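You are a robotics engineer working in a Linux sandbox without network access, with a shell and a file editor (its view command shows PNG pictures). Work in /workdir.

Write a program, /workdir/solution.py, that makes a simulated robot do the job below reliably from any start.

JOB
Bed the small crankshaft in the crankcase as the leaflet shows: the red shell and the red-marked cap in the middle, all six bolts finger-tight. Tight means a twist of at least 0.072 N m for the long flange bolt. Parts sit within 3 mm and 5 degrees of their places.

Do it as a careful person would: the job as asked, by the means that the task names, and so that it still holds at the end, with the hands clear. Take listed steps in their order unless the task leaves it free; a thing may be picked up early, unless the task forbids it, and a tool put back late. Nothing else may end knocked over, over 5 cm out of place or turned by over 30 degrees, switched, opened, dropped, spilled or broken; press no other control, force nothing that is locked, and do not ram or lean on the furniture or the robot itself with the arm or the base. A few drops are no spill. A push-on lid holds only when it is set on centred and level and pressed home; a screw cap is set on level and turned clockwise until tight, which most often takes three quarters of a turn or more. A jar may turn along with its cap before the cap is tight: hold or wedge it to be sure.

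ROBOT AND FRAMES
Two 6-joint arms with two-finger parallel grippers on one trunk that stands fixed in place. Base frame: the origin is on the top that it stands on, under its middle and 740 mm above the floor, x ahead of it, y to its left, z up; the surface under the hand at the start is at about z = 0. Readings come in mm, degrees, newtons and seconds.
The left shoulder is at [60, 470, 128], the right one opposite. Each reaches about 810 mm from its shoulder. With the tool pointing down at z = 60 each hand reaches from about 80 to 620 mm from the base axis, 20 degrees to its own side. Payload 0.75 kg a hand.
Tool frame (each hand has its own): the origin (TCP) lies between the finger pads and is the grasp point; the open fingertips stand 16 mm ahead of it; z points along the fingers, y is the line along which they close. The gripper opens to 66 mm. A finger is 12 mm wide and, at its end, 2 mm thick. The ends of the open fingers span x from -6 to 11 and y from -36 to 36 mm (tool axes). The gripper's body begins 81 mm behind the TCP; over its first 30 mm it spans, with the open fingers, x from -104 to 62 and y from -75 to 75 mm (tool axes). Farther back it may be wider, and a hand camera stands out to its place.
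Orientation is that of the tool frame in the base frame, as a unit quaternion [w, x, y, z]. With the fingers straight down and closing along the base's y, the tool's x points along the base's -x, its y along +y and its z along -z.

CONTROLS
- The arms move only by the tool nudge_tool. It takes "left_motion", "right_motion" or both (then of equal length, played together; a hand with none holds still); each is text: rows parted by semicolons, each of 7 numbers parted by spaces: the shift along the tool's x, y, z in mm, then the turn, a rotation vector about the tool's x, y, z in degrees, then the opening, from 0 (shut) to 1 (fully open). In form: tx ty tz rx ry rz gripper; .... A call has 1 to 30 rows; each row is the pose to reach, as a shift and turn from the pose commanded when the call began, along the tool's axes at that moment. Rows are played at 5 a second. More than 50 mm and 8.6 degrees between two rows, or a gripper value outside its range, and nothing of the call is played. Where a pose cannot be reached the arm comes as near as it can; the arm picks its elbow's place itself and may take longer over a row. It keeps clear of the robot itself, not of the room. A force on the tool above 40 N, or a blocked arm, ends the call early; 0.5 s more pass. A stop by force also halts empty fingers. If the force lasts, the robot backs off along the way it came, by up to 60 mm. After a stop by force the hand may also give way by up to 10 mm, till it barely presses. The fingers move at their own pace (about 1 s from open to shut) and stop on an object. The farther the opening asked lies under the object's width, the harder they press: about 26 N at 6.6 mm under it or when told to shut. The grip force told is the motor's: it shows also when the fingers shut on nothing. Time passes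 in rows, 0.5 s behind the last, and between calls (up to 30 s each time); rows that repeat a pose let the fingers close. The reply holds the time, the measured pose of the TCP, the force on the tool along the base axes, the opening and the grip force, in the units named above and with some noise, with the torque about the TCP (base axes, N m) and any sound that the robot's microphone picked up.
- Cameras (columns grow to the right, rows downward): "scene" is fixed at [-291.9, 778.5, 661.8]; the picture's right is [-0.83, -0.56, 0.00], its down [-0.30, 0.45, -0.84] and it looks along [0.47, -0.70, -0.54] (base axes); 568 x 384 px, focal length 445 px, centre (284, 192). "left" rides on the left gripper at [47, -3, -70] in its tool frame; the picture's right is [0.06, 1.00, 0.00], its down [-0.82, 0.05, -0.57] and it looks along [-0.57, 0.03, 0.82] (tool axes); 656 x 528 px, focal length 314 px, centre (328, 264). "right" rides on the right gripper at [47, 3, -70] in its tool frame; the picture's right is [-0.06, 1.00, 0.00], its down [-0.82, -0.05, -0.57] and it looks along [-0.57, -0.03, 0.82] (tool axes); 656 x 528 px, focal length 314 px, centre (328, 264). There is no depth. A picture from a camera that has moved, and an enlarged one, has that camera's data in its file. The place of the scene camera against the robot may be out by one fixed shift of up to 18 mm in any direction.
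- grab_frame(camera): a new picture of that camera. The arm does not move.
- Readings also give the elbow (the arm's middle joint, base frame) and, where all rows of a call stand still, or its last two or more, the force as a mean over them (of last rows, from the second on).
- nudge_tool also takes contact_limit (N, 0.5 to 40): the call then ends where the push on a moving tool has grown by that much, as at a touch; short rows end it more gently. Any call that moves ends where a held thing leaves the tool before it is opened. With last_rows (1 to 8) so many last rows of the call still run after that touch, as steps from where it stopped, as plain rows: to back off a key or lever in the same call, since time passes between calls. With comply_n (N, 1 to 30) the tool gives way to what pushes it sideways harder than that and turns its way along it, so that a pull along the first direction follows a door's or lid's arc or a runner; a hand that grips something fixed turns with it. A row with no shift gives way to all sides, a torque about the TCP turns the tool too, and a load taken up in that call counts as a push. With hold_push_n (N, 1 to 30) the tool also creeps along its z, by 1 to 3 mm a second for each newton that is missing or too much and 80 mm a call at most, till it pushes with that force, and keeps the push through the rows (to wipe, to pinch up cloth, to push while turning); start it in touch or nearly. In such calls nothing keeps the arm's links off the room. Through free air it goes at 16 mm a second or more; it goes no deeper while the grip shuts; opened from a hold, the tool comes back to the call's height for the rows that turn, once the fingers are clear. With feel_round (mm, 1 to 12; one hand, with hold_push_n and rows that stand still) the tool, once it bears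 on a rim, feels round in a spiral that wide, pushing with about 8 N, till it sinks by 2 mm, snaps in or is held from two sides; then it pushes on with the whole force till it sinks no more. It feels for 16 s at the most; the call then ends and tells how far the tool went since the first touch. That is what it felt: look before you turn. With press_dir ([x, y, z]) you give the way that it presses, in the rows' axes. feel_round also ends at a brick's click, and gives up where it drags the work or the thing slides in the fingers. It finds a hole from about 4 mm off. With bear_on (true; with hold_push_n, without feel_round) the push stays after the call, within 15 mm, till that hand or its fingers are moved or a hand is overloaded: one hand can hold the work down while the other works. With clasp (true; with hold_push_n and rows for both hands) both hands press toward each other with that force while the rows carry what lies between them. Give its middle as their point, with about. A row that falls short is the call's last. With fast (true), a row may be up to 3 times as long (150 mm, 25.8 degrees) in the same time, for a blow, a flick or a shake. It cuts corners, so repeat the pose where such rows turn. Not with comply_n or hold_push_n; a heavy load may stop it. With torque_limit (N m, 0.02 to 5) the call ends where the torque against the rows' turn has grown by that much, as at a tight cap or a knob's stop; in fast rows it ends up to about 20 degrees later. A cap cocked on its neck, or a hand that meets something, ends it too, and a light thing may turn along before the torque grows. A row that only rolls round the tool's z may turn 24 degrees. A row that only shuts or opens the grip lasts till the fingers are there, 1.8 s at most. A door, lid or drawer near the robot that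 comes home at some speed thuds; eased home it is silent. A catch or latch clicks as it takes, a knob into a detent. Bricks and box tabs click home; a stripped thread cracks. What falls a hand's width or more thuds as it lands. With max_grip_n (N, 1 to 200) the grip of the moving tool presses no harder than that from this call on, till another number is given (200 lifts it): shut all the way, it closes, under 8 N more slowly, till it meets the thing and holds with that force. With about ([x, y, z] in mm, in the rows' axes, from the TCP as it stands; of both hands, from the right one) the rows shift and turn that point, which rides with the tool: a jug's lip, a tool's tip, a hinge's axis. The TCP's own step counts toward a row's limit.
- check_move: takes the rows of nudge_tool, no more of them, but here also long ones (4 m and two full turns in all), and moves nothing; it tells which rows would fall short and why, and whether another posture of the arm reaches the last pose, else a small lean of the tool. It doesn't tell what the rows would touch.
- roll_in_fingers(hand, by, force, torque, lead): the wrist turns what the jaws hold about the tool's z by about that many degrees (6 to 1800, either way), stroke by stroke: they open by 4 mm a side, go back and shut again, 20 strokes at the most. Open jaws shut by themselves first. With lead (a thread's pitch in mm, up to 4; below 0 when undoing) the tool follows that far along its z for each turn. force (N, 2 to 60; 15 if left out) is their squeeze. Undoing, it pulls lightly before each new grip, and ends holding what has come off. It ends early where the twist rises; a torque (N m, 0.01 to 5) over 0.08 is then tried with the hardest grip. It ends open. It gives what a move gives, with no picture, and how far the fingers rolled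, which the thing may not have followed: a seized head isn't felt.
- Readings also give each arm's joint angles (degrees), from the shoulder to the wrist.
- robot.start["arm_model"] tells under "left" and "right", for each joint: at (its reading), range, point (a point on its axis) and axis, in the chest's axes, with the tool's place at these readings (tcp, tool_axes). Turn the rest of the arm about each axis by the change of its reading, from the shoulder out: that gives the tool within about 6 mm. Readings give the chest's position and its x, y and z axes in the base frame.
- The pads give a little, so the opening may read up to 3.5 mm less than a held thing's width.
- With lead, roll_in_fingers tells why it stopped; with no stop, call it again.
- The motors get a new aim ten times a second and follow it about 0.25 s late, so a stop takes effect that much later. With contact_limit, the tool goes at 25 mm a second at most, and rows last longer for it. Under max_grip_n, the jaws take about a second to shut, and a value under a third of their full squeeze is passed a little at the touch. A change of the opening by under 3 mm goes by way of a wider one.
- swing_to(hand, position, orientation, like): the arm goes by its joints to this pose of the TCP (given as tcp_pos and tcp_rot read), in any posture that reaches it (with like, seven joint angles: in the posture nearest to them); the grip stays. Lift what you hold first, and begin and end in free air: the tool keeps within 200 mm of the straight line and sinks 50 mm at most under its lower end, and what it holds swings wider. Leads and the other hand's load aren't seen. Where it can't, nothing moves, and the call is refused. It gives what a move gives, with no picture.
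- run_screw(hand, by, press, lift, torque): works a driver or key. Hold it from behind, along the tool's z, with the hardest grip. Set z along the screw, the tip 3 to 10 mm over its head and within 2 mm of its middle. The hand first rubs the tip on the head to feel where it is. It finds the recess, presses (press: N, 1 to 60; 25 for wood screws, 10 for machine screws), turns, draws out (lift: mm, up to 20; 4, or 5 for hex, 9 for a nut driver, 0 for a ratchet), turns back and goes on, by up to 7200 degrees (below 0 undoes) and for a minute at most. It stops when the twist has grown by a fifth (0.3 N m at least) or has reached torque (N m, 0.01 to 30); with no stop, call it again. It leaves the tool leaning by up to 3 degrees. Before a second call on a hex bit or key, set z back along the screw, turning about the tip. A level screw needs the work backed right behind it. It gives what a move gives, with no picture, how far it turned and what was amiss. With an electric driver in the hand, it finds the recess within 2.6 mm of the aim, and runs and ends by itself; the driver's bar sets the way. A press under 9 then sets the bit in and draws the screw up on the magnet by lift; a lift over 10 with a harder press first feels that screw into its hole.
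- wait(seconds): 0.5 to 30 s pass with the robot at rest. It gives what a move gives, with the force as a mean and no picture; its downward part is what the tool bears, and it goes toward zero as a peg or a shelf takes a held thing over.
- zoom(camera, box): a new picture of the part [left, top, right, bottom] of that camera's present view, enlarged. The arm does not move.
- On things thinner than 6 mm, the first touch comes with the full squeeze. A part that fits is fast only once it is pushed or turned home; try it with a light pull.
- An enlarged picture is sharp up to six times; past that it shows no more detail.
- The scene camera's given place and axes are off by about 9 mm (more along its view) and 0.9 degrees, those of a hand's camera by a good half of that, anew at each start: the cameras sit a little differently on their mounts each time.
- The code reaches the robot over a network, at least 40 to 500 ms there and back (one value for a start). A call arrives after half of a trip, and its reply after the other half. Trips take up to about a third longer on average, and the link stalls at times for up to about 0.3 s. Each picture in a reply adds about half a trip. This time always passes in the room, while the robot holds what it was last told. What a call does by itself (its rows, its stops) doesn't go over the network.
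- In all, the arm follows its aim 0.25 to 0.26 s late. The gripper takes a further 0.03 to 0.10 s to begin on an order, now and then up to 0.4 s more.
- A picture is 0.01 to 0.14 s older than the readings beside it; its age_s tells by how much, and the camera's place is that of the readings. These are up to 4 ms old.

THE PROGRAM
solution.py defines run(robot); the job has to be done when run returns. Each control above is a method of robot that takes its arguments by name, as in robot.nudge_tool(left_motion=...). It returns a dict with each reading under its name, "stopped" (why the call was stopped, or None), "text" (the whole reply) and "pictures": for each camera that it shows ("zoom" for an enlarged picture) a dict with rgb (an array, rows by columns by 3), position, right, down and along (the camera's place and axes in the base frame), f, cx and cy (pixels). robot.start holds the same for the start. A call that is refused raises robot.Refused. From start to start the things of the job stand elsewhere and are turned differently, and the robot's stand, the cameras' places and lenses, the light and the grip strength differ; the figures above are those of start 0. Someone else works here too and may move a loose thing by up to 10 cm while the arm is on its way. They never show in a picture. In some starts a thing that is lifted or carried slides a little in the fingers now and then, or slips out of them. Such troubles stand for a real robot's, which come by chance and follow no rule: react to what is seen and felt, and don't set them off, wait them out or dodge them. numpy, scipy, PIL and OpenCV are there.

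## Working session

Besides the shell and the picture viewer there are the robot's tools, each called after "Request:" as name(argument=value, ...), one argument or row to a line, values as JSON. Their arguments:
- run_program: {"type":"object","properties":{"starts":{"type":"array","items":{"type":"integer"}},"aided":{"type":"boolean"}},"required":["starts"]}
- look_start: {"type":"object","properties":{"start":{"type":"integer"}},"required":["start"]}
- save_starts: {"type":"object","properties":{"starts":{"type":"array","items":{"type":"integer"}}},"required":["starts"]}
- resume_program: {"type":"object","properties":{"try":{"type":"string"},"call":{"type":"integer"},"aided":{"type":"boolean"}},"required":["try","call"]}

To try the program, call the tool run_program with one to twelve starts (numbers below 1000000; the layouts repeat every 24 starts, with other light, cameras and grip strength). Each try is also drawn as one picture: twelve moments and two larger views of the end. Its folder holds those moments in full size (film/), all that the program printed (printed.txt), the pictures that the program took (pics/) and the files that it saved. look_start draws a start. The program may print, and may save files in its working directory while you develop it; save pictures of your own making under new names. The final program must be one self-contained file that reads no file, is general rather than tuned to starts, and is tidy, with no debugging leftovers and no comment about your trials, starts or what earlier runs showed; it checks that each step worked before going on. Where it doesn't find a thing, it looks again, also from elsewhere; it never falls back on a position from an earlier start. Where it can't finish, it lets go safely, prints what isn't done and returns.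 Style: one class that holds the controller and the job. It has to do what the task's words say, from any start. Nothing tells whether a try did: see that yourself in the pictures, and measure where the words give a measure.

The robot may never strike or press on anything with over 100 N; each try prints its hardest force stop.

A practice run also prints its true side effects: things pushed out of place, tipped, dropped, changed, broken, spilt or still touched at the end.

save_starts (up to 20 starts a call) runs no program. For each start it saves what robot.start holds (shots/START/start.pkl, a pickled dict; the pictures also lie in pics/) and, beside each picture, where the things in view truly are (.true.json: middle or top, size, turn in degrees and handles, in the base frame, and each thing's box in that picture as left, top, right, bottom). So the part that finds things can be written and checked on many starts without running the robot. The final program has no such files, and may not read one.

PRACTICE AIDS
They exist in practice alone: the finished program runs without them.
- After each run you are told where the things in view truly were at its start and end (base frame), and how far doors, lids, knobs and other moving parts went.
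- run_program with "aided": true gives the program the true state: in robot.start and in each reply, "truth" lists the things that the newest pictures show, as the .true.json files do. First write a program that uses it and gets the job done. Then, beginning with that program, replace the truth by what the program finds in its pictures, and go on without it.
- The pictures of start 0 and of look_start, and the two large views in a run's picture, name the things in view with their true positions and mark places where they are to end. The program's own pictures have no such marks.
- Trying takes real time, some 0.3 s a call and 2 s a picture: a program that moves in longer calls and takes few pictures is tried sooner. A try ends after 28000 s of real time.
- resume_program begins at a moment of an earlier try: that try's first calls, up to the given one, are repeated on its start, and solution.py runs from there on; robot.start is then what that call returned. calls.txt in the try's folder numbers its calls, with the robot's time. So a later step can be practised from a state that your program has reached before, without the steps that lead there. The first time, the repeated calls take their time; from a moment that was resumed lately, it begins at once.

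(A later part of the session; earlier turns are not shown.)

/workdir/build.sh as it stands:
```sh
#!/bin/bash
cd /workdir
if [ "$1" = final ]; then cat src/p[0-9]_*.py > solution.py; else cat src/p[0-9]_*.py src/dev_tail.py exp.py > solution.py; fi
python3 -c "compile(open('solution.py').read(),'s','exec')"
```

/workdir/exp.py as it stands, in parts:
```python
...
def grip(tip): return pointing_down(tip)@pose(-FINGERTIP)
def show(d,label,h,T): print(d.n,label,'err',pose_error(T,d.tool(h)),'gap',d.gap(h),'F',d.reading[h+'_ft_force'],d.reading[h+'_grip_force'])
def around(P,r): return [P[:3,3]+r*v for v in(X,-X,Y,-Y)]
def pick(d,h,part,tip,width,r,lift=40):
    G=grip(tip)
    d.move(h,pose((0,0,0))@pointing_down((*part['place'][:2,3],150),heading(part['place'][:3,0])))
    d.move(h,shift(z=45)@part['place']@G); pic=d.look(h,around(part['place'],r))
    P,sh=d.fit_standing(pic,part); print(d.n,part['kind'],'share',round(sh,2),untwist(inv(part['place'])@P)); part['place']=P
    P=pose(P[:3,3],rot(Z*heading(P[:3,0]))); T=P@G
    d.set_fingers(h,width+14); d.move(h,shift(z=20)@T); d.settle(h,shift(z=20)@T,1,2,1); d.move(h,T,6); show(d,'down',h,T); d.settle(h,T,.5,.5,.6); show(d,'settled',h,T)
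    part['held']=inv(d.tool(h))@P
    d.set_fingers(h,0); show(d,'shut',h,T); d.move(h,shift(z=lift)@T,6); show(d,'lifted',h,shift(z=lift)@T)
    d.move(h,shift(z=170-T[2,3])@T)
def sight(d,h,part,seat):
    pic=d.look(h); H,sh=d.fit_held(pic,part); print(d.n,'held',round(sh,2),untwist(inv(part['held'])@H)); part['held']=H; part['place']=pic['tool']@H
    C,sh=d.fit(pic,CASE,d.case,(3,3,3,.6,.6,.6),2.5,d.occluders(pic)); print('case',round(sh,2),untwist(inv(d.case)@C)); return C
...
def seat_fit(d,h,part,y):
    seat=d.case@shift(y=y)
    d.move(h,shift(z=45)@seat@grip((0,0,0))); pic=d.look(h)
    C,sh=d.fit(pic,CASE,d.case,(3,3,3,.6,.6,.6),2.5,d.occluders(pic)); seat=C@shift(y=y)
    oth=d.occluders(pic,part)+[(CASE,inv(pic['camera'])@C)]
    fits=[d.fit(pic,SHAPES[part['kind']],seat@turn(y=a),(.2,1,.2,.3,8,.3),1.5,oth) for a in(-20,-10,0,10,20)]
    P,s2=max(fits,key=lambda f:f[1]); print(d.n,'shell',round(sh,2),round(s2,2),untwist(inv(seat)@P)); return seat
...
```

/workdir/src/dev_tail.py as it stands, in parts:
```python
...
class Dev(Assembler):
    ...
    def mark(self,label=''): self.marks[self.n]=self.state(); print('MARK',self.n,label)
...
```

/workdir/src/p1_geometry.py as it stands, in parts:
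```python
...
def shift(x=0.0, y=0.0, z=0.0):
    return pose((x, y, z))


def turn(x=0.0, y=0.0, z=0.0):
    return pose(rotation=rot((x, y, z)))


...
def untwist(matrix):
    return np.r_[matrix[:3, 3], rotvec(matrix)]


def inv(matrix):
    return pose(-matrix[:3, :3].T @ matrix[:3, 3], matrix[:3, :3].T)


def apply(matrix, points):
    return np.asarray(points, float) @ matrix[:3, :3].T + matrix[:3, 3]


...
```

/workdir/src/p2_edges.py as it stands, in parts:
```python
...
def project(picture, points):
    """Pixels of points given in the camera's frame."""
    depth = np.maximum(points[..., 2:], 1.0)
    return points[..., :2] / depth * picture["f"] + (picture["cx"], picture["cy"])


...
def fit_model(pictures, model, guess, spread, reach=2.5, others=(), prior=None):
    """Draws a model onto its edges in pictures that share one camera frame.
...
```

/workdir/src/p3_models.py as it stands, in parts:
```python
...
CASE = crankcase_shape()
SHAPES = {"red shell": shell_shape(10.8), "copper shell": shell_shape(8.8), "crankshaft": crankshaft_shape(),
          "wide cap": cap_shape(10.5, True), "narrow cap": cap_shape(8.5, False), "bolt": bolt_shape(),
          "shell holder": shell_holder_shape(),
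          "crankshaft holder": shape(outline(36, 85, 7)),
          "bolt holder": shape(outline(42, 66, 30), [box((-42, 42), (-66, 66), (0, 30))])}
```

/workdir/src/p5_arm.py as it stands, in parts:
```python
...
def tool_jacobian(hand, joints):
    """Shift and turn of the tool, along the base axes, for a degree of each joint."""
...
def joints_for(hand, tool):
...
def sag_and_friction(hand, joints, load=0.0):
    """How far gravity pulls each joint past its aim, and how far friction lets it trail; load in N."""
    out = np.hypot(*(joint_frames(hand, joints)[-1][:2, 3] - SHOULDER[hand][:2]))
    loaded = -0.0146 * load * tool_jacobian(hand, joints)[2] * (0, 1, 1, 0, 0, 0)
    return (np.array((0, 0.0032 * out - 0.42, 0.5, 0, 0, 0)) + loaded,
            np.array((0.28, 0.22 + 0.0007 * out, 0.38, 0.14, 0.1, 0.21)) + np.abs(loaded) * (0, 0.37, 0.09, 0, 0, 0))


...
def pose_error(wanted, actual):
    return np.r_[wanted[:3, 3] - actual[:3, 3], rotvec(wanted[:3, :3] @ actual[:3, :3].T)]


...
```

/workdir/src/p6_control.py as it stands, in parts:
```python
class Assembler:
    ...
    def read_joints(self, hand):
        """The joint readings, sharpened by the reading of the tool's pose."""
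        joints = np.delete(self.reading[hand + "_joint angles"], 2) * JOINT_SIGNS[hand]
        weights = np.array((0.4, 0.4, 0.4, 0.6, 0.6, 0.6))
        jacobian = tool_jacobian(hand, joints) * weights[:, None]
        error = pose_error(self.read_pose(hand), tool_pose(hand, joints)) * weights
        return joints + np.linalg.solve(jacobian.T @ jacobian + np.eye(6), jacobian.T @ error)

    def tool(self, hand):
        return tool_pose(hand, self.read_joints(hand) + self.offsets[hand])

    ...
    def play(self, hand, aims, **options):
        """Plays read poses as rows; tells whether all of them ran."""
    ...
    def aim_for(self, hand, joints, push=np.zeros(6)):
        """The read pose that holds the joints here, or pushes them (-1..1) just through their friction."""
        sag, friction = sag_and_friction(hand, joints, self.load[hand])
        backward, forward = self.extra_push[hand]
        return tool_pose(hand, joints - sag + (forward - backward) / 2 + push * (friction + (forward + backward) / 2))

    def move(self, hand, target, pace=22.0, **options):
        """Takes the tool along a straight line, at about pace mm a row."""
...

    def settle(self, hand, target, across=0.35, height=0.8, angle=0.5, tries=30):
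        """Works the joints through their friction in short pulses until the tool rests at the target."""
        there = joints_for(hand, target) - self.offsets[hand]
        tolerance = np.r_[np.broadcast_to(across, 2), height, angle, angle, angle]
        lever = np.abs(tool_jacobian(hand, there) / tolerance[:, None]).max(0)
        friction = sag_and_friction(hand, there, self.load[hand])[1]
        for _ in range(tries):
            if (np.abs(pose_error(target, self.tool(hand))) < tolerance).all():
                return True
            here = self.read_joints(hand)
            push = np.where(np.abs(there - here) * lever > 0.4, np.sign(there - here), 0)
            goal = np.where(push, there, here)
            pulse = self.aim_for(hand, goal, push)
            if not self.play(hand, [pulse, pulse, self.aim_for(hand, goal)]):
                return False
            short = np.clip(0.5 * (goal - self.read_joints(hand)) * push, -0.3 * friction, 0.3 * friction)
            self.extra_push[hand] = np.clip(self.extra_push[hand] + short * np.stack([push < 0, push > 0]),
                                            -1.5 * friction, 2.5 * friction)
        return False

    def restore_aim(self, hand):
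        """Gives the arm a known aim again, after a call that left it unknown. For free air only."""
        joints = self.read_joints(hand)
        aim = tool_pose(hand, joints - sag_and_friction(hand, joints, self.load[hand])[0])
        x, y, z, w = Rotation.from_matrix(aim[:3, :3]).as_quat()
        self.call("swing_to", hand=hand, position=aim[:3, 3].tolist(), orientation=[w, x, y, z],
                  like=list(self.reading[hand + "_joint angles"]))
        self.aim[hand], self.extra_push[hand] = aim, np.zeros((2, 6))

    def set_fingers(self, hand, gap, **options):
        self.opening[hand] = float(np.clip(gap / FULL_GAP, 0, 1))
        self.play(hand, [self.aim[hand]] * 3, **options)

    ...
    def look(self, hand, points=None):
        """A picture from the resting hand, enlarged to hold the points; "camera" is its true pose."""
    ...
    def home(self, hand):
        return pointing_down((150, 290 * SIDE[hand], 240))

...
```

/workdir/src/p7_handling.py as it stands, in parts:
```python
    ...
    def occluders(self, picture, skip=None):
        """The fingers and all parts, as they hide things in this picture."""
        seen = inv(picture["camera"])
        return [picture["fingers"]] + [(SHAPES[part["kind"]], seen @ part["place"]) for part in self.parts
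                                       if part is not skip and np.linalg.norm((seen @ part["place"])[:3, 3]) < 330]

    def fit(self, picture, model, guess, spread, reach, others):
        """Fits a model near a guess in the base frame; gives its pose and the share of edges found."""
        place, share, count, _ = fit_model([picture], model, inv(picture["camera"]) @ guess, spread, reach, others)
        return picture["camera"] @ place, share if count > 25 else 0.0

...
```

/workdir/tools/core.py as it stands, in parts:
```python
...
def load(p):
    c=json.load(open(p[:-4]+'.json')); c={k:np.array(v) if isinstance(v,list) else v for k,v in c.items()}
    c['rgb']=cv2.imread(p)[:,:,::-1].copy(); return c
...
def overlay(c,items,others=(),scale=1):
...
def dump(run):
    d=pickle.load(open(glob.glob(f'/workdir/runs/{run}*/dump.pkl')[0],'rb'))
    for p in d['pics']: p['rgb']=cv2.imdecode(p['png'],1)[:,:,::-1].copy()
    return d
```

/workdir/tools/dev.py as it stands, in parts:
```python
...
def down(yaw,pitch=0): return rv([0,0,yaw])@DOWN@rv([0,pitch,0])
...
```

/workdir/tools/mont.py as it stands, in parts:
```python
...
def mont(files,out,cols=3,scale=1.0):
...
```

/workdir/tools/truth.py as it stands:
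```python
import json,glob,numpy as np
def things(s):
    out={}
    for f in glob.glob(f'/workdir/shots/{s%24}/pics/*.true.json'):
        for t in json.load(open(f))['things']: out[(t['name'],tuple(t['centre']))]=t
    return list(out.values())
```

Request:
resume_program(
  try="014_start3",
  call=173,
)

```text
start 3: the program ran to its end; ended at 472 s after 63 calls; force stops 0; side effects: none; picture: runs/017_start3/film.png
truly, at the start (base frame, mm): small crankshaft middle [231.0, 415.0, 42.0], turned -65.0 degrees; copper bearing shell middle [39.0, 258.0, 21.0], turned -95.0 degrees; narrow main cap middle [207.0, -182.0, 14.0], turned -77.0 degrees; red bearing shell middle [29.0, 155.0, 21.0], turned -95.0 degrees; wide main cap middle [257.0, -88.0, 14.0], turned -109.0 degrees; copper bearing shell middle [34.0, 206.0, 21.0], turned -95.0 degrees; narrow main cap middle [202.0, -272.0, 14.0], turned -62.0 degrees; long flange bolt middle [61.0, -240.0, 29.0], turned -102.0 degrees; leaflet middle [460.0, 7.0, 133.0], turned -103.0 degrees; crankshaft holder middle [235.0, 406.0, 19.0], turned -65.0 degrees; long bolt holder middle [48.0, -190.0, 15.0], turned -102.0 degrees; shell holder middle [34.0, 206.0, 12.0], turned -95.0 degrees
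truly, at the end (base frame, mm): small crankshaft middle [231.0, 415.0, 42.0], turned -65.0 degrees; copper bearing shell middle [160.0, 155.0, 63.0], turned -90.0 degrees; narrow main cap middle [207.0, -182.0, 14.0], turned -77.0 degrees; red bearing shell middle [160.0, 80.0, 63.0], turned -90.0 degrees; wide main cap middle [257.0, -88.0, 14.0], turned -109.0 degrees; copper bearing shell middle [159.0, 14.0, 64.0], turned -90.0 degrees; narrow main cap middle [202.0, -272.0, 14.0], turned -62.0 degrees; long flange bolt middle [61.0, -240.0, 29.0], turned -102.0 degrees; long bolt holder middle [48.0, -190.0, 15.0], turned -102.0 degrees; crankshaft holder middle [235.0, 406.0, 19.0], turned -65.0 degrees; shell holder middle [34.0, 205.0, 12.0], turned -95.0 degrees; leaflet middle [460.0, 7.0, 133.0], turned -103.0 degrees
182 shell 0.91 0.92 [ 0.02 -0.    0.    0.   -1.8  -0.01]
186 pressed err [-1.11  8.69  4.3   2.21  0.59  0.12] gap 0.2 F [-1.9, 2.8, 28.8] 16.5
_joint angles: [72.7, 3.7, 0.0, 116.8, 1.6, 55.9, 71.3]
left_elbow: [82.6, 393.7, 424.2]
right_tcp_pos: [152.9, -289.4, 237.8]
right_tcp_rot: [0.005, 0.017, 1.0, -0.005]
right_ft_force: [-0.1, 0.5, -0.4]
right_mean force: [0.05, 0.07, 0.15]
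right_wrist_torque: [-0.04, 0.0, -0.01]
right_finger_gap: 65.9
right_grip_force: 0.1
right_joint angles: [63.5, -29.4, 0.0, 115.8, -0.7, 94.0, 65.3]
right_elbow: [17.6, -553.7, 417.6]
left joints allow a turn about the tool's z of: [240.0, -100.0]
chest position: [0.0, 0.1, 127.9]
chest axes: [[1.0, 0.0, 0.0002], [0.0, 1.0, 0.0001], [-0.0002, -0.0001, 1.0]]
192 shell 0.87 0.73 [ 0.09  0.    0.04 -0.01  0.26  0.01]
199 edge err [-0.09 -0.66  0.54  0.13 -0.02 -0.06] gap 0.1 F [0.5, 2.3, 3.6] 18.6
204 shell 0.86 0.69 [ 0.11  0.    0.05 -0.01  0.14  0.02]
207 shell 0.95 1.0 [ 0.14  0.    0.09 -0.01  7.82  0.02]
215 pressed err [-0.58  3.85  2.22  1.91  0.39 -0.01] gap 0.1 F [-1.3, 6.3, 28.6] 16.1

221 shell 0.93 0.88 [ 0.15  0.    0.04 -0.    8.    0.01]
230 edge err [-0.57  0.34  0.63 -0.16 -0.12  0.09] gap 0.0 F [2.0, -4.5, 3.5] 17.6
235 shell 0.92 0.87 [ 0.16 -0.    0.05  0.    8.03 -0.  ]
MARK 236 levelled
```

```bash
cd /workdir && ls runs/017_start3/pics | tail -30 | grep png; cat tools/mont.py
```

```text
212_zoom.png
215_left.png
216_zoom.png
221_left.png
232_left.png
245_left.png
248_left.png
263_left.png
278_left.png
import sys,cv2,numpy as np
def mont(files,out,cols=3,scale=1.0):
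    ims=[cv2.imread(f) if isinstance(f,str) else f for f in files]
    ims=[cv2.resize(i,None,fx=scale,fy=scale,interpolation=cv2.INTER_AREA if scale<1 else cv2.INTER_CUBIC) for i in ims]
    h=max(i.shape[0] for i in ims); w=max(i.shape[1] for i in ims)
    rows=(len(ims)+cols-1)//cols
    M=np.zeros((rows*h,cols*w,3),np.uint8)
    for k,i in enumerate(ims):
        M[k//cols*h:k//cols*h+i.shape[0],k%cols*w:k%cols*w+i.shape[1]]=i
    cv2.imwrite(out,M)
if __name__=='__main__':
    mont(sys.argv[4:],sys.argv[1],int(sys.argv[2]),float(sys.argv[3]))
```

```bash
cd /workdir && rm -f view/a.png; python3 tools/mont.py view/a.png 2 1.3 runs/017_start3/pics/212_zoom.png runs/017_start3/pics/216_zoom.png
```

```text
(no output)
```

View /workdir/view/a.png

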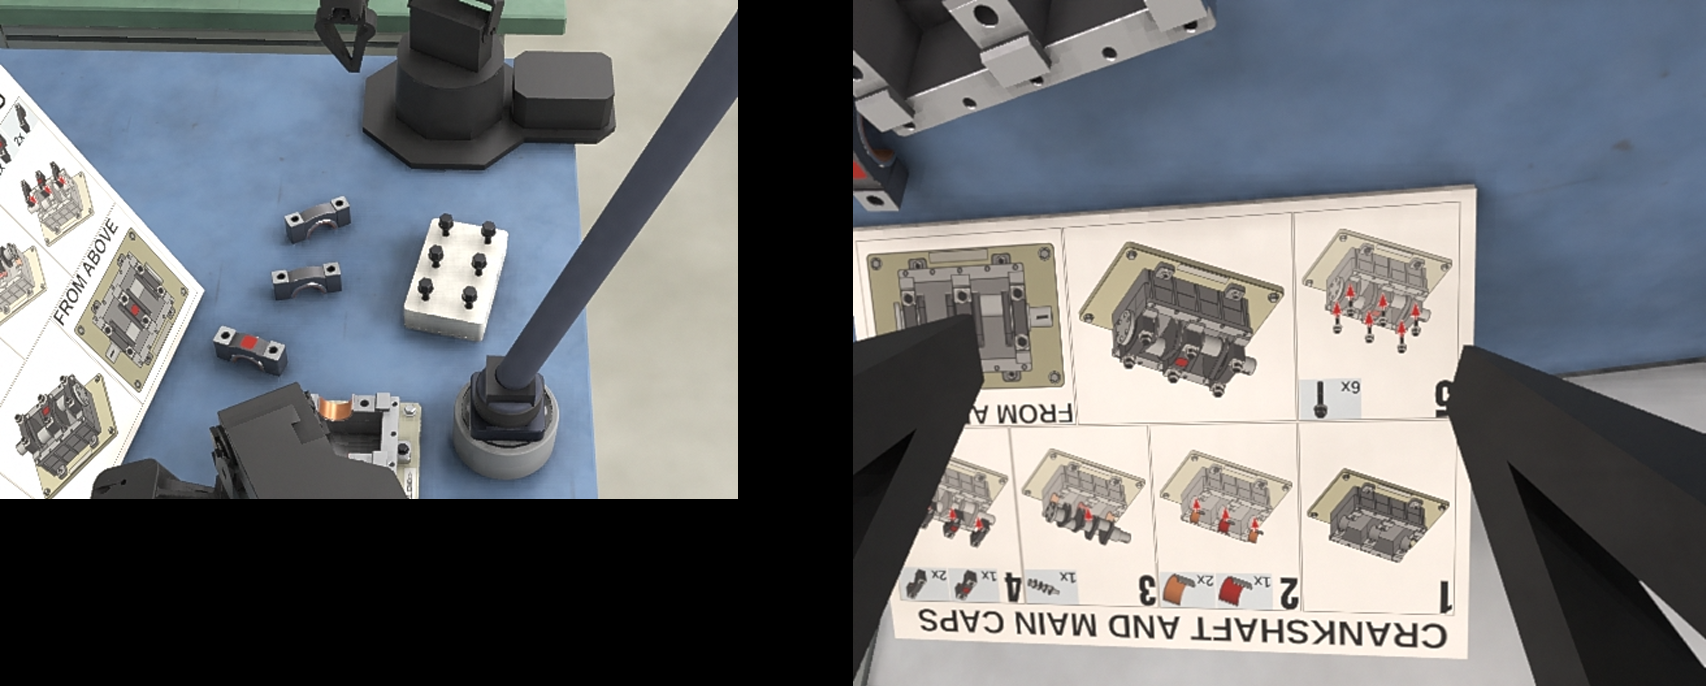

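```bash
cd /workdir
python3 - <<'E'
s=open('/workdir/src/p6_control.py').read()
old=s[s.index('    def settle('):s.index('    def restore_aim')]
new='''    def settle(self, hand, target, across=0.35, height=0.8, angle=0.5, tries=30):
        """Works the joints through their friction in short pulses until the tool rests at the target."""
        there = joints_for(hand, target) - self.offsets[hand]
        tolerance = np.r_[np.broadcast_to(across, 2), height, np.broadcast_to(angle, 3)]
        lever = np.abs(tool_jacobian(hand, there) / tolerance[:, None]).max(0)
        friction = sag_and_friction(hand, there, self.load[hand])[1]
        for _ in range(tries):
            if (np.abs(pose_error(target, self.tool(hand))) < tolerance).all():
                return True
            here = self.read_joints(hand)
            push = np.where(np.abs(there - here) * lever > 0.4, np.sign(there - here), 0)
            goal = np.where(push, there, here)
            pulse = self.aim_for(hand, goal, push)
            if not self.play(hand, [pulse, pulse, self.aim_for(hand, goal)]):
                return False
            reached = self.read_joints(hand)
            short = np.clip(0.5 * (goal - reached) * push, -0.4 * friction, 0.4 * friction)
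            short += 0.12 * friction * ((reached - here) * push < 0.03)
            self.extra_push[hand] = np.clip(self.extra_push[hand] + short * np.stack([push < 0, push > 0]),
                                            -2 * friction, 2.5 * friction)
        return False

    def bear(self, hand, load):
        """Takes up a weight (N) where the tool stands; a negative one presses straight down."""
        here = self.read_joints(hand)
        aims = []
        for self.load[hand] in np.linspace(self.load[hand], load, 4)[1:]:
            aims.append(self.aim_for(hand, here))
        return self.play(hand, aims)

'''
open('/workdir/src/p6_control.py','w').write(s.replace(old,new))
s=open('/workdir/exp0.py').read()
s=s.replace("def pick(d,h,part,tip,width,r,lift=40):","def pick(d,h,part,tip,width,r,lift=40,load=0):")
s=s.replace("show(d,'shut',h,T); d.move","show(d,'shut',h,T)\n    if load: d.bear(h,load); show(d,'bear',h,T)\n    d.move")
s+='''def seat_fit(d,h,part,y,pic=None):
    seat=d.case@shift(y=y)
    if pic is None: d.move(h,shift(z=45)@seat@grip((0,0,0))); pic=d.look(h)
    C,sh=d.fit(pic,CASE,d.case,(3,3,3,.6,.6,.6),2.5,d.occluders(pic)); seat=C@shift(y=y)
    oth=d.occluders(pic,part)+[(CASE,inv(pic['camera'])@C)]
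    fits=[d.fit(pic,SHAPES[part['kind']],seat@turn(y=a),(.2,1,.2,.3,8,.3),1.5,oth) for a in(-20,-10,0,10,20)]
    P,s2=max(fits,key=lambda f:f[1]); print(d.n,part['kind'],round(sh,2),round(s2,2),untwist(inv(seat)@P)); part['place']=P; return seat
'''
open('/workdir/exp0.py','w').write(s)
E
cat exp0.py > exp.py && cat >> exp.py <<'E'
RESUME=('014',173)
def experiment(d):
    h='left'; part=d.parts[0]
    sh=d.parts[5]; seat=d.case@shift(y=-66)
    d.set_fingers(h,0); T=seat@grip((-19,0,0.5)); d.move(h,shift(z=60)@T); d.move(h,shift(z=6)@T); d.settle(h,shift(z=6)@T,.5,1,1)
    d.move(h,shift(z=-2)@T,3); show(d,'edge',h,T); d.move(h,shift(z=30)@T); d.set_fingers(h,66); seat_fit(d,h,sh,-66)
    d.move(h,d.home(h)); d.mark('shells')
    pick(d,h,part,(0,0,10),41,100,load=13)
    T=d.case@inv(part['held']); d.move(h,shift(z=170-T[2,3])@T); d.move(h,shift(z=45)@T); show(d,'hover',h,shift(z=45)@T)
    C=sight(d,h,part,None); T=C@inv(part['held']); d.mark('hover')
    d.move(h,shift(z=31)@T,5); d.settle(h,shift(z=31)@T,(.5,.4),1.5,.3); show(d,'entry',h,shift(z=31)@T)
    d.move(h,shift(z=10)@T,4); show(d,'z10',h,shift(z=10)@T)
    C=sight(d,h,part,None); T=C@inv(part['held']); d.mark('z10')
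    for z in(6,3):
        d.move(h,shift(z=z)@T,3); show(d,'z',h,shift(z=z)@T); d.settle(h,shift(z=z)@T,(.15,.8),1.2,(.4,.6,.15)); show(d,'settled',h,shift(z=z)@T)
    d.move(h,shift(z=-2)@T,2); show(d,'down',h,T); d.bear(h,0); show(d,'unloaded',h,T)
    d.set_fingers(h,52); show(d,'open',h,T); d.move(h,shift(z=45)@T,8); d.set_fingers(h,66); pic=d.look(h); part['place']=C
    seat_fit(d,h,part,0,pic)
    for i,y in((1,66),(3,0),(5,-66)): seat_fit(d,h,d.parts[i],y,pic)
    d.move(h,d.home(h)); d.mark('crank')
E
./build.sh
```

```text
(no output)
```

Request:
resume_program(
  try="014_start3",
  call=173,
)

```text
start 3: the program ran to its end; ended at 464 s after 55 calls; force stops 0; side effects: none; picture: runs/018_start3/film.png
truly, at the start (base frame, mm): small crankshaft middle [231.0, 415.0, 42.0], turned -65.0 degrees; copper bearing shell middle [39.0, 258.0, 21.0], turned -95.0 degrees; narrow main cap middle [207.0, -182.0, 14.0], turned -77.0 degrees; red bearing shell middle [29.0, 155.0, 21.0], turned -95.0 degrees; wide main cap middle [257.0, -88.0, 14.0], turned -109.0 degrees; copper bearing shell middle [34.0, 206.0, 21.0], turned -95.0 degrees; narrow main cap middle [202.0, -272.0, 14.0], turned -62.0 degrees; long flange bolt middle [61.0, -240.0, 29.0], turned -102.0 degrees; leaflet middle [460.0, 7.0, 133.0], turned -103.0 degrees; crankshaft holder middle [235.0, 406.0, 19.0], turned -65.0 degrees; long bolt holder middle [48.0, -190.0, 15.0], turned -102.0 degrees; shell holder middle [34.0, 206.0, 12.0], turned -95.0 degrees
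truly, at the end (base frame, mm): small crankshaft middle [160.0, 90.0, 72.0], turned -90.0 degrees; copper bearing shell middle [160.0, 146.0, 63.0], turned -90.0 degrees; narrow main cap middle [207.0, -182.0, 14.0], turned -77.0 degrees; red bearing shell middle [160.0, 80.0, 63.0], turned -90.0 degrees; wide main cap middle [257.0, -88.0, 14.0], turned -109.0 degrees; copper bearing shell middle [159.0, 14.0, 64.0], turned -90.0 degrees; narrow main cap middle [202.0, -272.0, 14.0], turned -62.0 degrees; long flange bolt middle [61.0, -240.0, 29.0], turned -102.0 degrees; long bolt holder middle [48.0, -190.0, 15.0], turned -102.0 degrees; crankshaft holder middle [235.0, 406.0, 19.0], turned -65.0 degrees; shell holder middle [34.0, 205.0, 12.0], turned -95.0 degrees; leaflet middle [460.0, 7.0, 133.0], turned -103.0 degrees
180 edge err [ 0.12 -0.52 -0.36 -0.09 -0.06  0.03] gap 0.0 F [-0.5, 0.6, 1.6] 15.8
185 copper shell 0.93 0.96 [ 0.14 -0.    0.08 -0.    5.93  0.  ]
MARK 186 shells
190 crankshaft share 0.89 [-4.06  0.69  0.84 -0.4   0.3   0.14]
196 down err [ 0.12 -0.38  0.7  -0.05 -0.29  0.21] gap 55.2 F [2.3, -1.6, -0.8] 0.0
199 settled err [-0.15  0.1   0.31  0.12 -0.07  0.19] gap 55.2 F [3.7, -0.3, -2.1] 0.0
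200 shut err [-0.24 -0.65  0.27 -0.13 -0.    0.16] gap 41.0 F [-1.4, -0.2, 0.4] 23.0
201 bear err [-0.3  -0.47  0.1  -0.19  0.07  0.14] gap 41.0 F [-2.0, 3.2, -9.7] 22.7
202 lifted err [ 0.   -0.09 -0.65 -0.1   0.1   0.06] gap 41.0 F [-1.8, 3.3, -14.1] 23.2
205 hover err [-1.23 -0.42 -0.83  0.07 -0.01 -0.27] gap 41.0 F [2.6, -4.3, -12.2] 23.2
207 held 0.88 [-0.51 -0.24 -0.01 -0.48  0.51  0.05]
case 0.94 [-0.09 -0.56  0.03 -0.02 -0.1   0.03]
MARK 207 hover
208 entry err [ 0.32  0.01 -1.08 -0.1   0.04 -0.05] gap 41.0 F [0.4, 0.2, -13.7] 23.4
209 z10 err [-0.24  0.01 -0.8  -0.11  0.07 -0.05] gap 41.0 F [0.9, -3.5, -13.4] 23.0
211 held 0.83 [-0.04 -0.01 -0.    0.01 -0.02 -0.  ]
case 0.95 [-0.2  -0.03  0.04  0.04 -0.15  0.05]
MARK 211 z10
212 z err [-0.13  0.14 -0.11  0.09 -0.05  0.09] gap 40.9 F [0.4, -3.3, -14.0] 22.9
212 settled err [-0.13  0.14 -0.11  0.09 -0.05  0.09] gap 40.9 F [0.4, -3.3, -14.0] 22.9
213 z err [-0.64  0.34 -0.73  0.07  0.1   0.15] gap 40.9 F [1.3, -2.8, -12.9] 22.9
220 settled err [-0.06  0.   -0.14 -0.01  0.01 -0.12] gap 40.9 F [1.4, -4.1, -13.2] 22.9
221 down err [-0.44 -0.48  0.45  0.04  0.16  0.03] gap 40.9 F [1.5, -1.5, -11.5] 23.2
222 unloaded err [-0.45 -0.45  0.51  0.05  0.19 -0.13] gap 41.1 F [2.8, -5.9, 1.5] 23.0
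223 open err [ 0.58 -0.1   0.59  0.16  0.01  0.2 ] gap 52.0 F [0.9, -3.3, 0.4] 0.1
227 crankshaft 0.95 0.81 [ 0.15  0.12 -0.1  -0.14 -0.19 -0.  ]
227 copper shell 0.95 0.44 [ -0.11   0.05  -0.02  -0.   -11.47   0.01]
227 red shell 0.95 1.0 [-0.36 -0.   -0.17  0.   -2.33 -0.01]
227 copper shell 0.94 0.79 [-0.07  0.11 -0.05  0.    1.95 -0.01]
MARK 228 crank
```

```bash
cd /workdir
cat exp0.py > exp.py && cat >> exp.py <<'E'
RESUME=('018',228)
def place_cap(d,h,part,y,w,press=True):
    T=d.case@shift(y=y)@inv(part['held']); d.move(h,shift(z=170-T[2,3])@T); d.move(h,shift(z=38)@T); show(d,'hover',h,shift(z=38)@T)
    C=sight(d,h,part,None); seat=C@shift(y=y); T=seat@inv(part['held'])
    d.move(h,shift(z=30)@T,5); d.settle(h,shift(z=30)@T,(.6,.4),1.5,.4); show(d,'entry',h,shift(z=30)@T)
    d.move(h,shift(z=7)@T,4); show(d,'z7',h,shift(z=7)@T); d.settle(h,shift(z=7)@T,(.4,.3),1.2,.4)
    d.move(h,shift(z=2)@T,2); d.settle(h,shift(z=2)@T,(.5,.25),1.2,.4); show(d,'z2',h,shift(z=2)@T)
    d.move(h,shift(z=-1)@T,2); show(d,'down',h,T); d.bear(h,-8); show(d,'pressed',h,T); d.bear(h,0); show(d,'unloaded',h,T)
    d.set_fingers(h,w+6); show(d,'open',h,T); d.move(h,shift(z=38)@T,8); d.set_fingers(h,66); pic=d.look(h); part['place']=seat
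    C,sh=d.fit(pic,CASE,d.case,(3,3,3,.6,.6,.6),2.5,d.occluders(pic)); seat=C@shift(y=y)
    P,s2=d.fit(pic,SHAPES[part['kind']],seat,(1,1,1,1,2,1),1.5,d.occluders(pic,part)+[(CASE,inv(pic['camera'])@C)]); print(d.n,'cap',round(sh,2),round(s2,2),untwist(inv(seat)@P))
    part['place']=d.case@inv(C)@P
    d.move(h,d.home(h))
def experiment(d):
    a,b,w=d.parts[2],d.parts[6],d.parts[4]
    pick(d,'right',a,(0,0,23.5),15.4,60,load=1.8); place_cap(d,'right',a,-66,15.4); d.mark('relay')
    pick(d,'left',a,(0,0,23.5),9.4,60,load=1.8); place_cap(d,'left',a,66,15.4); d.mark('far')
    pick(d,'right',w,(0,0,23.5),19.4,60,load=2.2); place_cap(d,'right',w,-66.7,19.4)
    pick(d,'left',w,(0,0,23.5),13.4,60,load=2.2); place_cap(d,'left',w,0,19.4); d.mark('middle')
    pick(d,'right',b,(0,0,23.5),15.4,60,load=1.8); place_cap(d,'right',b,-66,15.4); d.mark('caps')
E
./build.sh
```

```text
(no output)
```

Request:
resume_program(
  try="018_start3",
  call=228,
)

```text
start 3: the program ran to its end; ended at 889 s after 225 calls; force stops 0; side effects: none; picture: runs/019_start3/film.png
truly, at the start (base frame, mm): small crankshaft middle [231.0, 415.0, 42.0], turned -65.0 degrees; copper bearing shell middle [39.0, 258.0, 21.0], turned -95.0 degrees; narrow main cap middle [207.0, -182.0, 14.0], turned -77.0 degrees; red bearing shell middle [29.0, 155.0, 21.0], turned -95.0 degrees; wide main cap middle [257.0, -88.0, 14.0], turned -109.0 degrees; copper bearing shell middle [34.0, 206.0, 21.0], turned -95.0 degrees; narrow main cap middle [202.0, -272.0, 14.0], turned -62.0 degrees; long flange bolt middle [61.0, -240.0, 29.0], turned -102.0 degrees; leaflet middle [460.0, 7.0, 133.0], turned -103.0 degrees; crankshaft holder middle [235.0, 406.0, 19.0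], turned -65.0 degrees; long bolt holder middle [48.0, -190.0, 15.0], turned -102.0 degrees; shell holder middle [34.0, 206.0, 12.0], turned -95.0 degrees
truly, at the end (base frame, mm): small crankshaft middle [160.0, 89.0, 72.0], turned -90.0 degrees; narrow main cap middle [160.0, 145.0, 86.0], turned -90.0 degrees; wide main cap middle [160.0, 79.0, 86.0], turned -90.0 degrees; copper bearing shell middle [160.0, 14.0, 63.0], turned -90.0 degrees; narrow main cap middle [160.0, 15.0, 86.0], turned -90.0 degrees; long flange bolt middle [61.0, -240.0, 29.0], turned -102.0 degrees; long bolt holder middle [48.0, -190.0, 15.0], turned -102.0 degrees; crankshaft holder middle [235.0, 406.0, 19.0], turned -65.0 degrees; shell holder middle [34.0, 205.0, 12.0], turned -95.0 degrees; leaflet middle [460.0, 7.0, 133.0], turned -103.0 degrees
 0.02  0.19] gap 27.8 F [0.4, 0.3, -1.2] 0.1
358 shut err [ 0.33 -0.34 -0.31 -0.1  -0.08  0.14] gap 21.4 F [0.7, -0.8, 0.3] 23.3
359 bear err [ 0.42 -0.73 -0.31 -0.21 -0.1   0.14] gap 21.4 F [0.3, -1.2, -1.6] 23.5
360 lifted err [ 0.64  0.04 -0.52  0.14 -0.13 -0.02] gap 21.4 F [1.1, 1.0, -4.2] 23.4
363 hover err [-0.25 -1.29  1.21 -0.23  0.04  0.05] gap 21.4 F [1.0, -0.6, -3.8] 23.3
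365 held 0.76 [ 0.68  0.31 -0.92 -0.33 -0.36 -0.05]
case 0.96 [-0.15 -0.31 -0.36 -0.1  -0.18  0.01]
367 entry err [ 0.04  0.23 -0.12 -0.04  0.03  0.1 ] gap 21.4 F [0.6, -0.8, -3.0] 22.9
368 z7 err [ 0.55 -0.46  1.24 -0.25 -0.16 -0.08] gap 21.4 F [1.8, -3.9, -2.5] 23.1
402 z2 err [-0.43  0.02 -0.55  0.03  0.02 -0.1 ] gap 21.4 F [1.4, -2.0, -2.8] 23.2
403 down err [-0.41  0.78 -0.26  0.24  0.09  0.07] gap 21.4 F [2.9, -5.1, -0.9] 22.2
404 pressed err [-0.42  0.82 -0.14  0.28  0.1   0.07] gap 21.4 F [0.5, 1.4, 6.6] 23.1
405 unloaded err [-0.32  0.59 -0.24  0.2   0.09  0.08] gap 21.4 F [-0.4, 0.9, -1.5] 22.6
406 open err [-0.46  0.59 -0.25  0.19  0.17  0.11] gap 25.3 F [0.5, 1.0, -0.8] 0.0
410 cap 0.97 0.69 [-0.15 -0.81  0.64  0.38 -1.07  0.16]
MARK 411 middle
415 narrow cap share 0.86 [-2.19  2.62  3.46  0.04 -0.23 -0.2 ]
418 down err [ 0.17 -0.44  1.15  0.21 -0.3  -0.04] gap 29.6 F [-1.7, 0.4, -1.1] 0.1
422 settled err [-0.    0.27  0.17  0.25 -0.16 -0.15] gap 29.6 F [0.2, 0.8, -0.8] 0.1
423 shut err [ 0.2   0.01  0.15  0.14 -0.22 -0.14] gap 17.2 F [0.0, 1.4, -0.4] 23.1
424 bear err [ 0.3   0.05  0.09  0.18 -0.25 -0.14] gap 17.2 F [-0.6, -0.1, -0.1] 22.9
425 lifted err [-0.43 -1.31 -1.33 -0.35  0.2  -0.38] gap 17.2 F [2.6, 2.4, -1.2] 23.7
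428 hover err [ 0.55  0.93  1.55  0.18 -0.07 -0.03] gap 17.2 F [-0.3, 1.4, -2.7] 22.7
430 held 0.79 [ 1.01 -0.21 -1.33  0.27 -1.   -0.1 ]
case 0.98 [-0.59 -0.14 -0.2  -0.06  0.   -0.16]
433 entry err [ 0.43 -0.3  -1.08 -0.14 -0.1   0.03] gap 17.2 F [0.8, 3.2, -1.8] 22.5
434 z7 err [ 0.5   2.71  1.91  0.64 -0.24 -0.21] gap 17.2 F [-2.1, -7.4, -5.8] 23.6
444 z2 err [-0.27 -0.01  0.51  0.18 -0.12  0.09] gap 17.2 F [-1.3, -2.1, -4.1] 23.0
445 down err [-0.37 -0.51 -1.4  -0.43  0.01  0.  ] gap 17.2 F [-0.4, 2.0, -0.7] 22.8
446 pressed err [-0.49 -0.46 -1.41 -0.44 -0.    0.05] gap 17.2 F [-1.0, -2.0, 5.7] 23.3
447 unloaded err [-0.27 -0.12 -1.39 -0.32 -0.04  0.01] gap 17.2 F [-1.5, -6.4, -3.4] 23.4
448 open err [-0.36 -0.1  -1.53 -0.31 -0.01  0.01] gap 21.3 F [-0.6, -3.5, -0.9] 0.0
452 cap 0.95 0.73 [-0.04  0.5   1.36 -0.32 -1.02 -0.2 ]
MARK 453 caps
```

```bash
cd /workdir && cut -c1-110 runs/019_start3/printed.txt | grep -v -E "bear|unloaded|shut|lifted|open err" | head -70; python3 - <<'E'
import sys; sys.path.insert(0,'/workdir/tools')
from core import *
import os
D=dump('019')
ims=[]
for p in D['pics']:
    if p['n'] in (430,452,410): ims.append(p['rgb'][:,:,::-1])
print([p['n'] for p in D['pics']])
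if os.path.exists('view/a.png'): os.remove('view/a.png')
mont(ims,'view/a.png',3,1)
E
```

```text
232 narrow cap share 0.84 [-3.56  1.29  2.97 -0.03 -0.23 -0.15]
235 down err [-0.82 -1.56  0.13 -0.1  -0.08 -0.09] gap 28.9 F [1.7, 3.6, 0.7] 0.1
237 settled err [-0.27 -0.35  0.39  0.12  0.19 -0.06] gap 28.9 F [1.1, 1.9, -1.1] 0.1
243 hover err [ 0.87  0.43  0.9   0.11 -0.19 -0.04] gap 17.3 F [1.3, -0.3, -3.2] 22.4
245 held 0.78 [ 1.94  0.08 -1.62 -0.12 -1.81 -0.24]
case 0.98 [-0.47 -0.22 -0.08 -0.11 -0.12 -0.13]
249 entry err [ 0.06  0.13 -0.17  0.    0.02  0.05] gap 17.3 F [-0.8, 0.0, -3.1] 23.1
250 z7 err [-0.16 -0.72 -0.69 -0.2  -0.   -0.29] gap 17.3 F [0.7, 2.2, -2.7] 23.1
255 z2 err [-0.49 -0.23 -0.59 -0.14  0.09  0.04] gap 17.3 F [0.5, 0.7, -1.6] 22.5
256 down err [-1.04 -0.78 -1.57 -0.4   0.12  0.02] gap 17.3 F [2.1, 7.8, 2.7] 22.9
257 pressed err [-1.13 -0.81 -1.5  -0.41  0.12  0.03] gap 17.3 F [0.1, -1.2, 6.8] 23.0
263 cap 0.95 0.67 [ 0.54  0.48  1.19 -0.37 -0.43 -0.34]
MARK 264 relay
268 narrow cap share 0.79 [-0.89  0.04 -0.37 -0.02  0.3  -0.08]
271 down err [ 0.65  0.1   0.74 -0.01 -0.12 -0.03] gap 23.5 F [0.8, -4.0, 0.0] 0.0
272 settled err [ 0.19 -0.07 -0.34  0.04  0.15 -0.02] gap 23.5 F [1.0, -0.2, -1.5] 0.1
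278 hover err [ 2.03 -0.35  1.02 -0.31 -0.15  0.2 ] gap 17.3 F [0.1, 0.1, -4.1] 22.9
280 held 0.76 [ 3.15  0.07 -2.85 -0.07 -2.26  0.37]
case 0.95 [ 0.5  -0.19 -0.16 -0.12 -0.2   0.04]
283 entry err [ 0.08  0.3  -0.    0.08 -0.12 -0.06] gap 17.3 F [1.7, -1.0, -2.0] 23.1
284 z7 err [ 0.07 -0.21  0.6  -0.13  0.08  0.3 ] gap 17.3 F [0.6, -0.3, -2.5] 23.0
299 z2 err [-0.39 -0.21 -0.16 -0.04  0.11  0.02] gap 17.3 F [0.3, -0.5, -2.4] 23.1
300 down err [-0.97  0.38  1.6   0.04  0.06 -0.16] gap 17.3 F [2.8, -3.2, -1.1] 23.4
301 pressed err [-1.03  0.45  2.44  0.15  0.11 -0.23] gap 17.3 F [1.3, -2.0, 7.7] 22.8
307 cap 0.91 0.65 [ 0.05 -0.6   0.12  0.45  0.29  0.01]
MARK 308 far
312 wide cap share 0.87 [-5.27  0.82  3.88  0.03  0.09  0.08]
316 down err [-0.05 -0.83  0.64  0.05 -0.16 -0.1 ] gap 33.1 F [2.5, 3.9, -0.8] 0.1
317 settled err [-0.04 -0.41  0.2  -0.04 -0.05 -0.12] gap 33.1 F [0.7, 2.0, -0.5] 0.1
323 hover err [-0.45 -0.23  0.45 -0.08 -0.06 -0.03] gap 21.3 F [1.2, 4.1, -1.5] 23.5
325 held 0.81 [ 1.3   0.2  -1.33 -0.3  -0.16 -0.12]
case 0.95 [-0.51 -0.16  0.29  0.17 -0.06 -0.12]
330 entry err [0.1  0.26 0.18 0.09 0.03 0.08] gap 21.3 F [1.0, 0.2, -3.3] 23.2
331 z7 err [ 0.59  0.28  1.14  0.13 -0.2  -0.13] gap 21.3 F [-1.2, -6.2, -6.7] 23.6
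336 z2 err [-0.1  -0.02 -0.48 -0.1  -0.05  0.06] gap 21.3 F [-0.3, -2.6, -2.8] 22.9
337 down err [-0.47 -0.29 -1.31 -0.22 -0.03 -0.08] gap 21.3 F [2.0, 3.1, -1.9] 22.5
338 pressed err [-0.57 -0.78 -1.18 -0.35  0.   -0.08] gap 21.3 F [0.8, 3.4, 6.0] 23.5
344 cap 0.97 0.76 [-0.11  0.22  1.04 -0.05 -1.03 -0.05]
349 wide cap share 0.85 [-0.54 -0.23 -0.67  0.01 -0.01 -0.13]
355 down err [ 3.91  0.74  1.98 -0.05 -0.15  0.56] gap 27.8 F [-0.5, -2.7, -0.6] 0.1
357 settled err [ 0.03 -0.42 -0.23 -0.13  0.02  0.19] gap 27.8 F [0.4, 0.3, -1.2] 0.1
363 hover err [-0.25 -1.29  1.21 -0.23  0.04  0.05] gap 21.4 F [1.0, -0.6, -3.8] 23.3
365 held 0.76 [ 0.68  0.31 -0.92 -0.33 -0.36 -0.05]
case 0.96 [-0.15 -0.31 -0.36 -0.1  -0.18  0.01]
367 entry err [ 0.04  0.23 -0.12 -0.04  0.03  0.1 ] gap 21.4 F [0.6, -0.8, -3.0] 22.9
368 z7 err [ 0.55 -0.46  1.24 -0.25 -0.16 -0.08] gap 21.4 F [1.8, -3.9, -2.5] 23.1
402 z2 err [-0.43  0.02 -0.55  0.03  0.02 -0.1 ] gap 21.4 F [1.4, -2.0, -2.8] 23.2
403 down err [-0.41  0.78 -0.26  0.24  0.09  0.07] gap 21.4 F [2.9, -5.1, -0.9] 22.2
404 pressed err [-0.42  0.82 -0.14  0.28  0.1   0.07] gap 21.4 F [0.5, 1.4, 6.6] 23.1
410 cap 0.97 0.69 [-0.15 -0.81  0.64  0.38 -1.07  0.16]
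MARK 411 middle
415 narrow cap share 0.86 [-2.19  2.62  3.46  0.04 -0.23 -0.2 ]
418 down err [ 0.17 -0.44  1.15  0.21 -0.3  -0.04] gap 29.6 F [-1.7, 0.4, -1.1] 0.1
422 settled err [-0.    0.27  0.17  0.25 -0.16 -0.15] gap 29.6 F [0.2, 0.8, -0.8] 0.1
428 hover err [ 0.55  0.93  1.55  0.18 -0.07 -0.03] gap 17.2 F [-0.3, 1.4, -2.7] 22.7
430 held 0.79 [ 1.01 -0.21 -1.33  0.27 -1.   -0.1 ]
case 0.98 [-0.59 -0.14 -0.2  -0.06  0.   -0.16]
433 entry err [ 0.43 -0.3  -1.08 -0.14 -0.1   0.03] gap 17.2 F [0.8, 3.2, -1.8] 22.5
434 z7 err [ 0.5   2.71  1.91  0.64 -0.24 -0.21] gap 17.2 F [-2.1, -7.4, -5.8] 23.6
444 z2 err [-0.27 -0.01  0.51  0.18 -0.12  0.09] gap 17.2 F [-1.3, -2.1, -4.1] 23.0
445 down err [-0.37 -0.51 -1.4  -0.43  0.01  0.  ] gap 17.2 F [-0.4, 2.0, -0.7] 22.8
446 pressed err [-0.49 -0.46 -1.41 -0.44 -0.    0.05] gap 17.2 F [-1.0, -2.0, 5.7] 23.3
452 cap 0.95 0.73 [-0.04  0.5   1.36 -0.32 -1.02 -0.2 ]
MARK 453 caps
[232, 245, 263, 268, 280, 307, 312, 325, 344, 349, 365, 410, 415, 430, 452]
```

View /workdir/view/a.png

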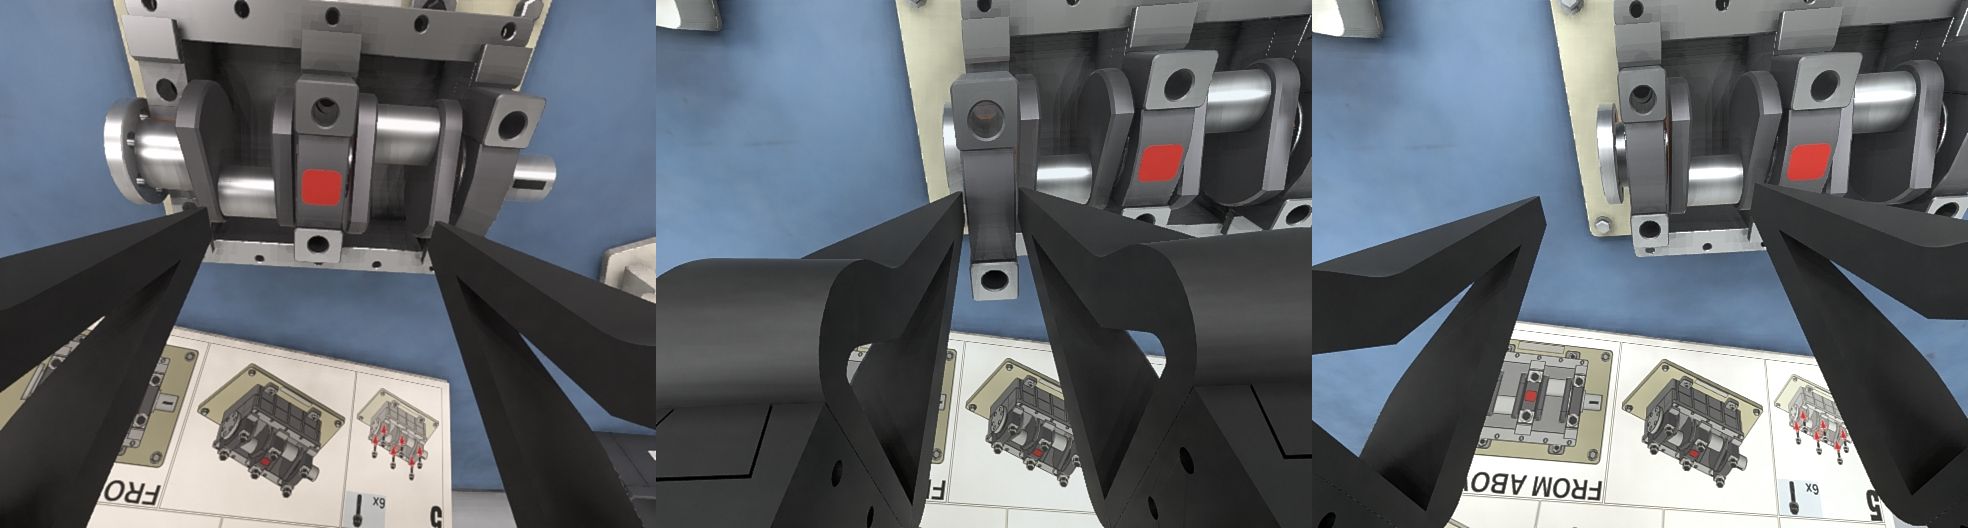

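```bash
cd /workdir
python3 - <<'E'
import sys; sys.path.insert(0,'/workdir/tools')
from core import *
import os
D=dump('019'); P={p['n']:p for p in D['pics']}; case=D['state']['case']
ims=[]
for n,k in ((268,'narrow cap'),(349,'wide cap')):
    p=P[n]; C,sh,_,_=fit_model([p],CASE,inv(p['camera'])@case,(3,3,3,.6,.6,.6),2.5,[p['fingers'],(SHAPES['crankshaft'],inv(p['camera'])@case)])
    seat=C@shift(y=-66); M,s2,_,_=fit_model([p],SHAPES[k],seat,(.2,1,.01,.01,.01,1),1.5,[p['fingers'],(SHAPES['crankshaft'],C)]); print(sh,s2,untwist(inv(seat)@M),p['f'])
    im=overlay(p,[(SHAPES[k],M)],[p['fingers'],(SHAPES['crankshaft'],C)],2.5)
    c=project(p,apply(M,(0,0,20)))*2.5; x0=int(max(0,c[0]-250)); y0=int(max(0,c[1]-500)); ims.append(im[y0:y0+1000,x0:x0+500])
    raw=cv2.resize(p['rgb'][:,:,::-1],None,fx=2.5,fy=2.5,interpolation=cv2.INTER_CUBIC); ims.append(raw[y0:y0+1000,x0:x0+500])
os.remove('view/a.png'); mont(ims,'view/a.png',4,1)
E
```

```text
0.6837209302325581 0.631578947368421 [ 0.28  0.43  0.   -0.    0.    0.27] 632.8
0.6160714285714286 0.8728070175438597 [ 0.17 -0.62  0.    0.   -0.   -0.  ] 632.8
```

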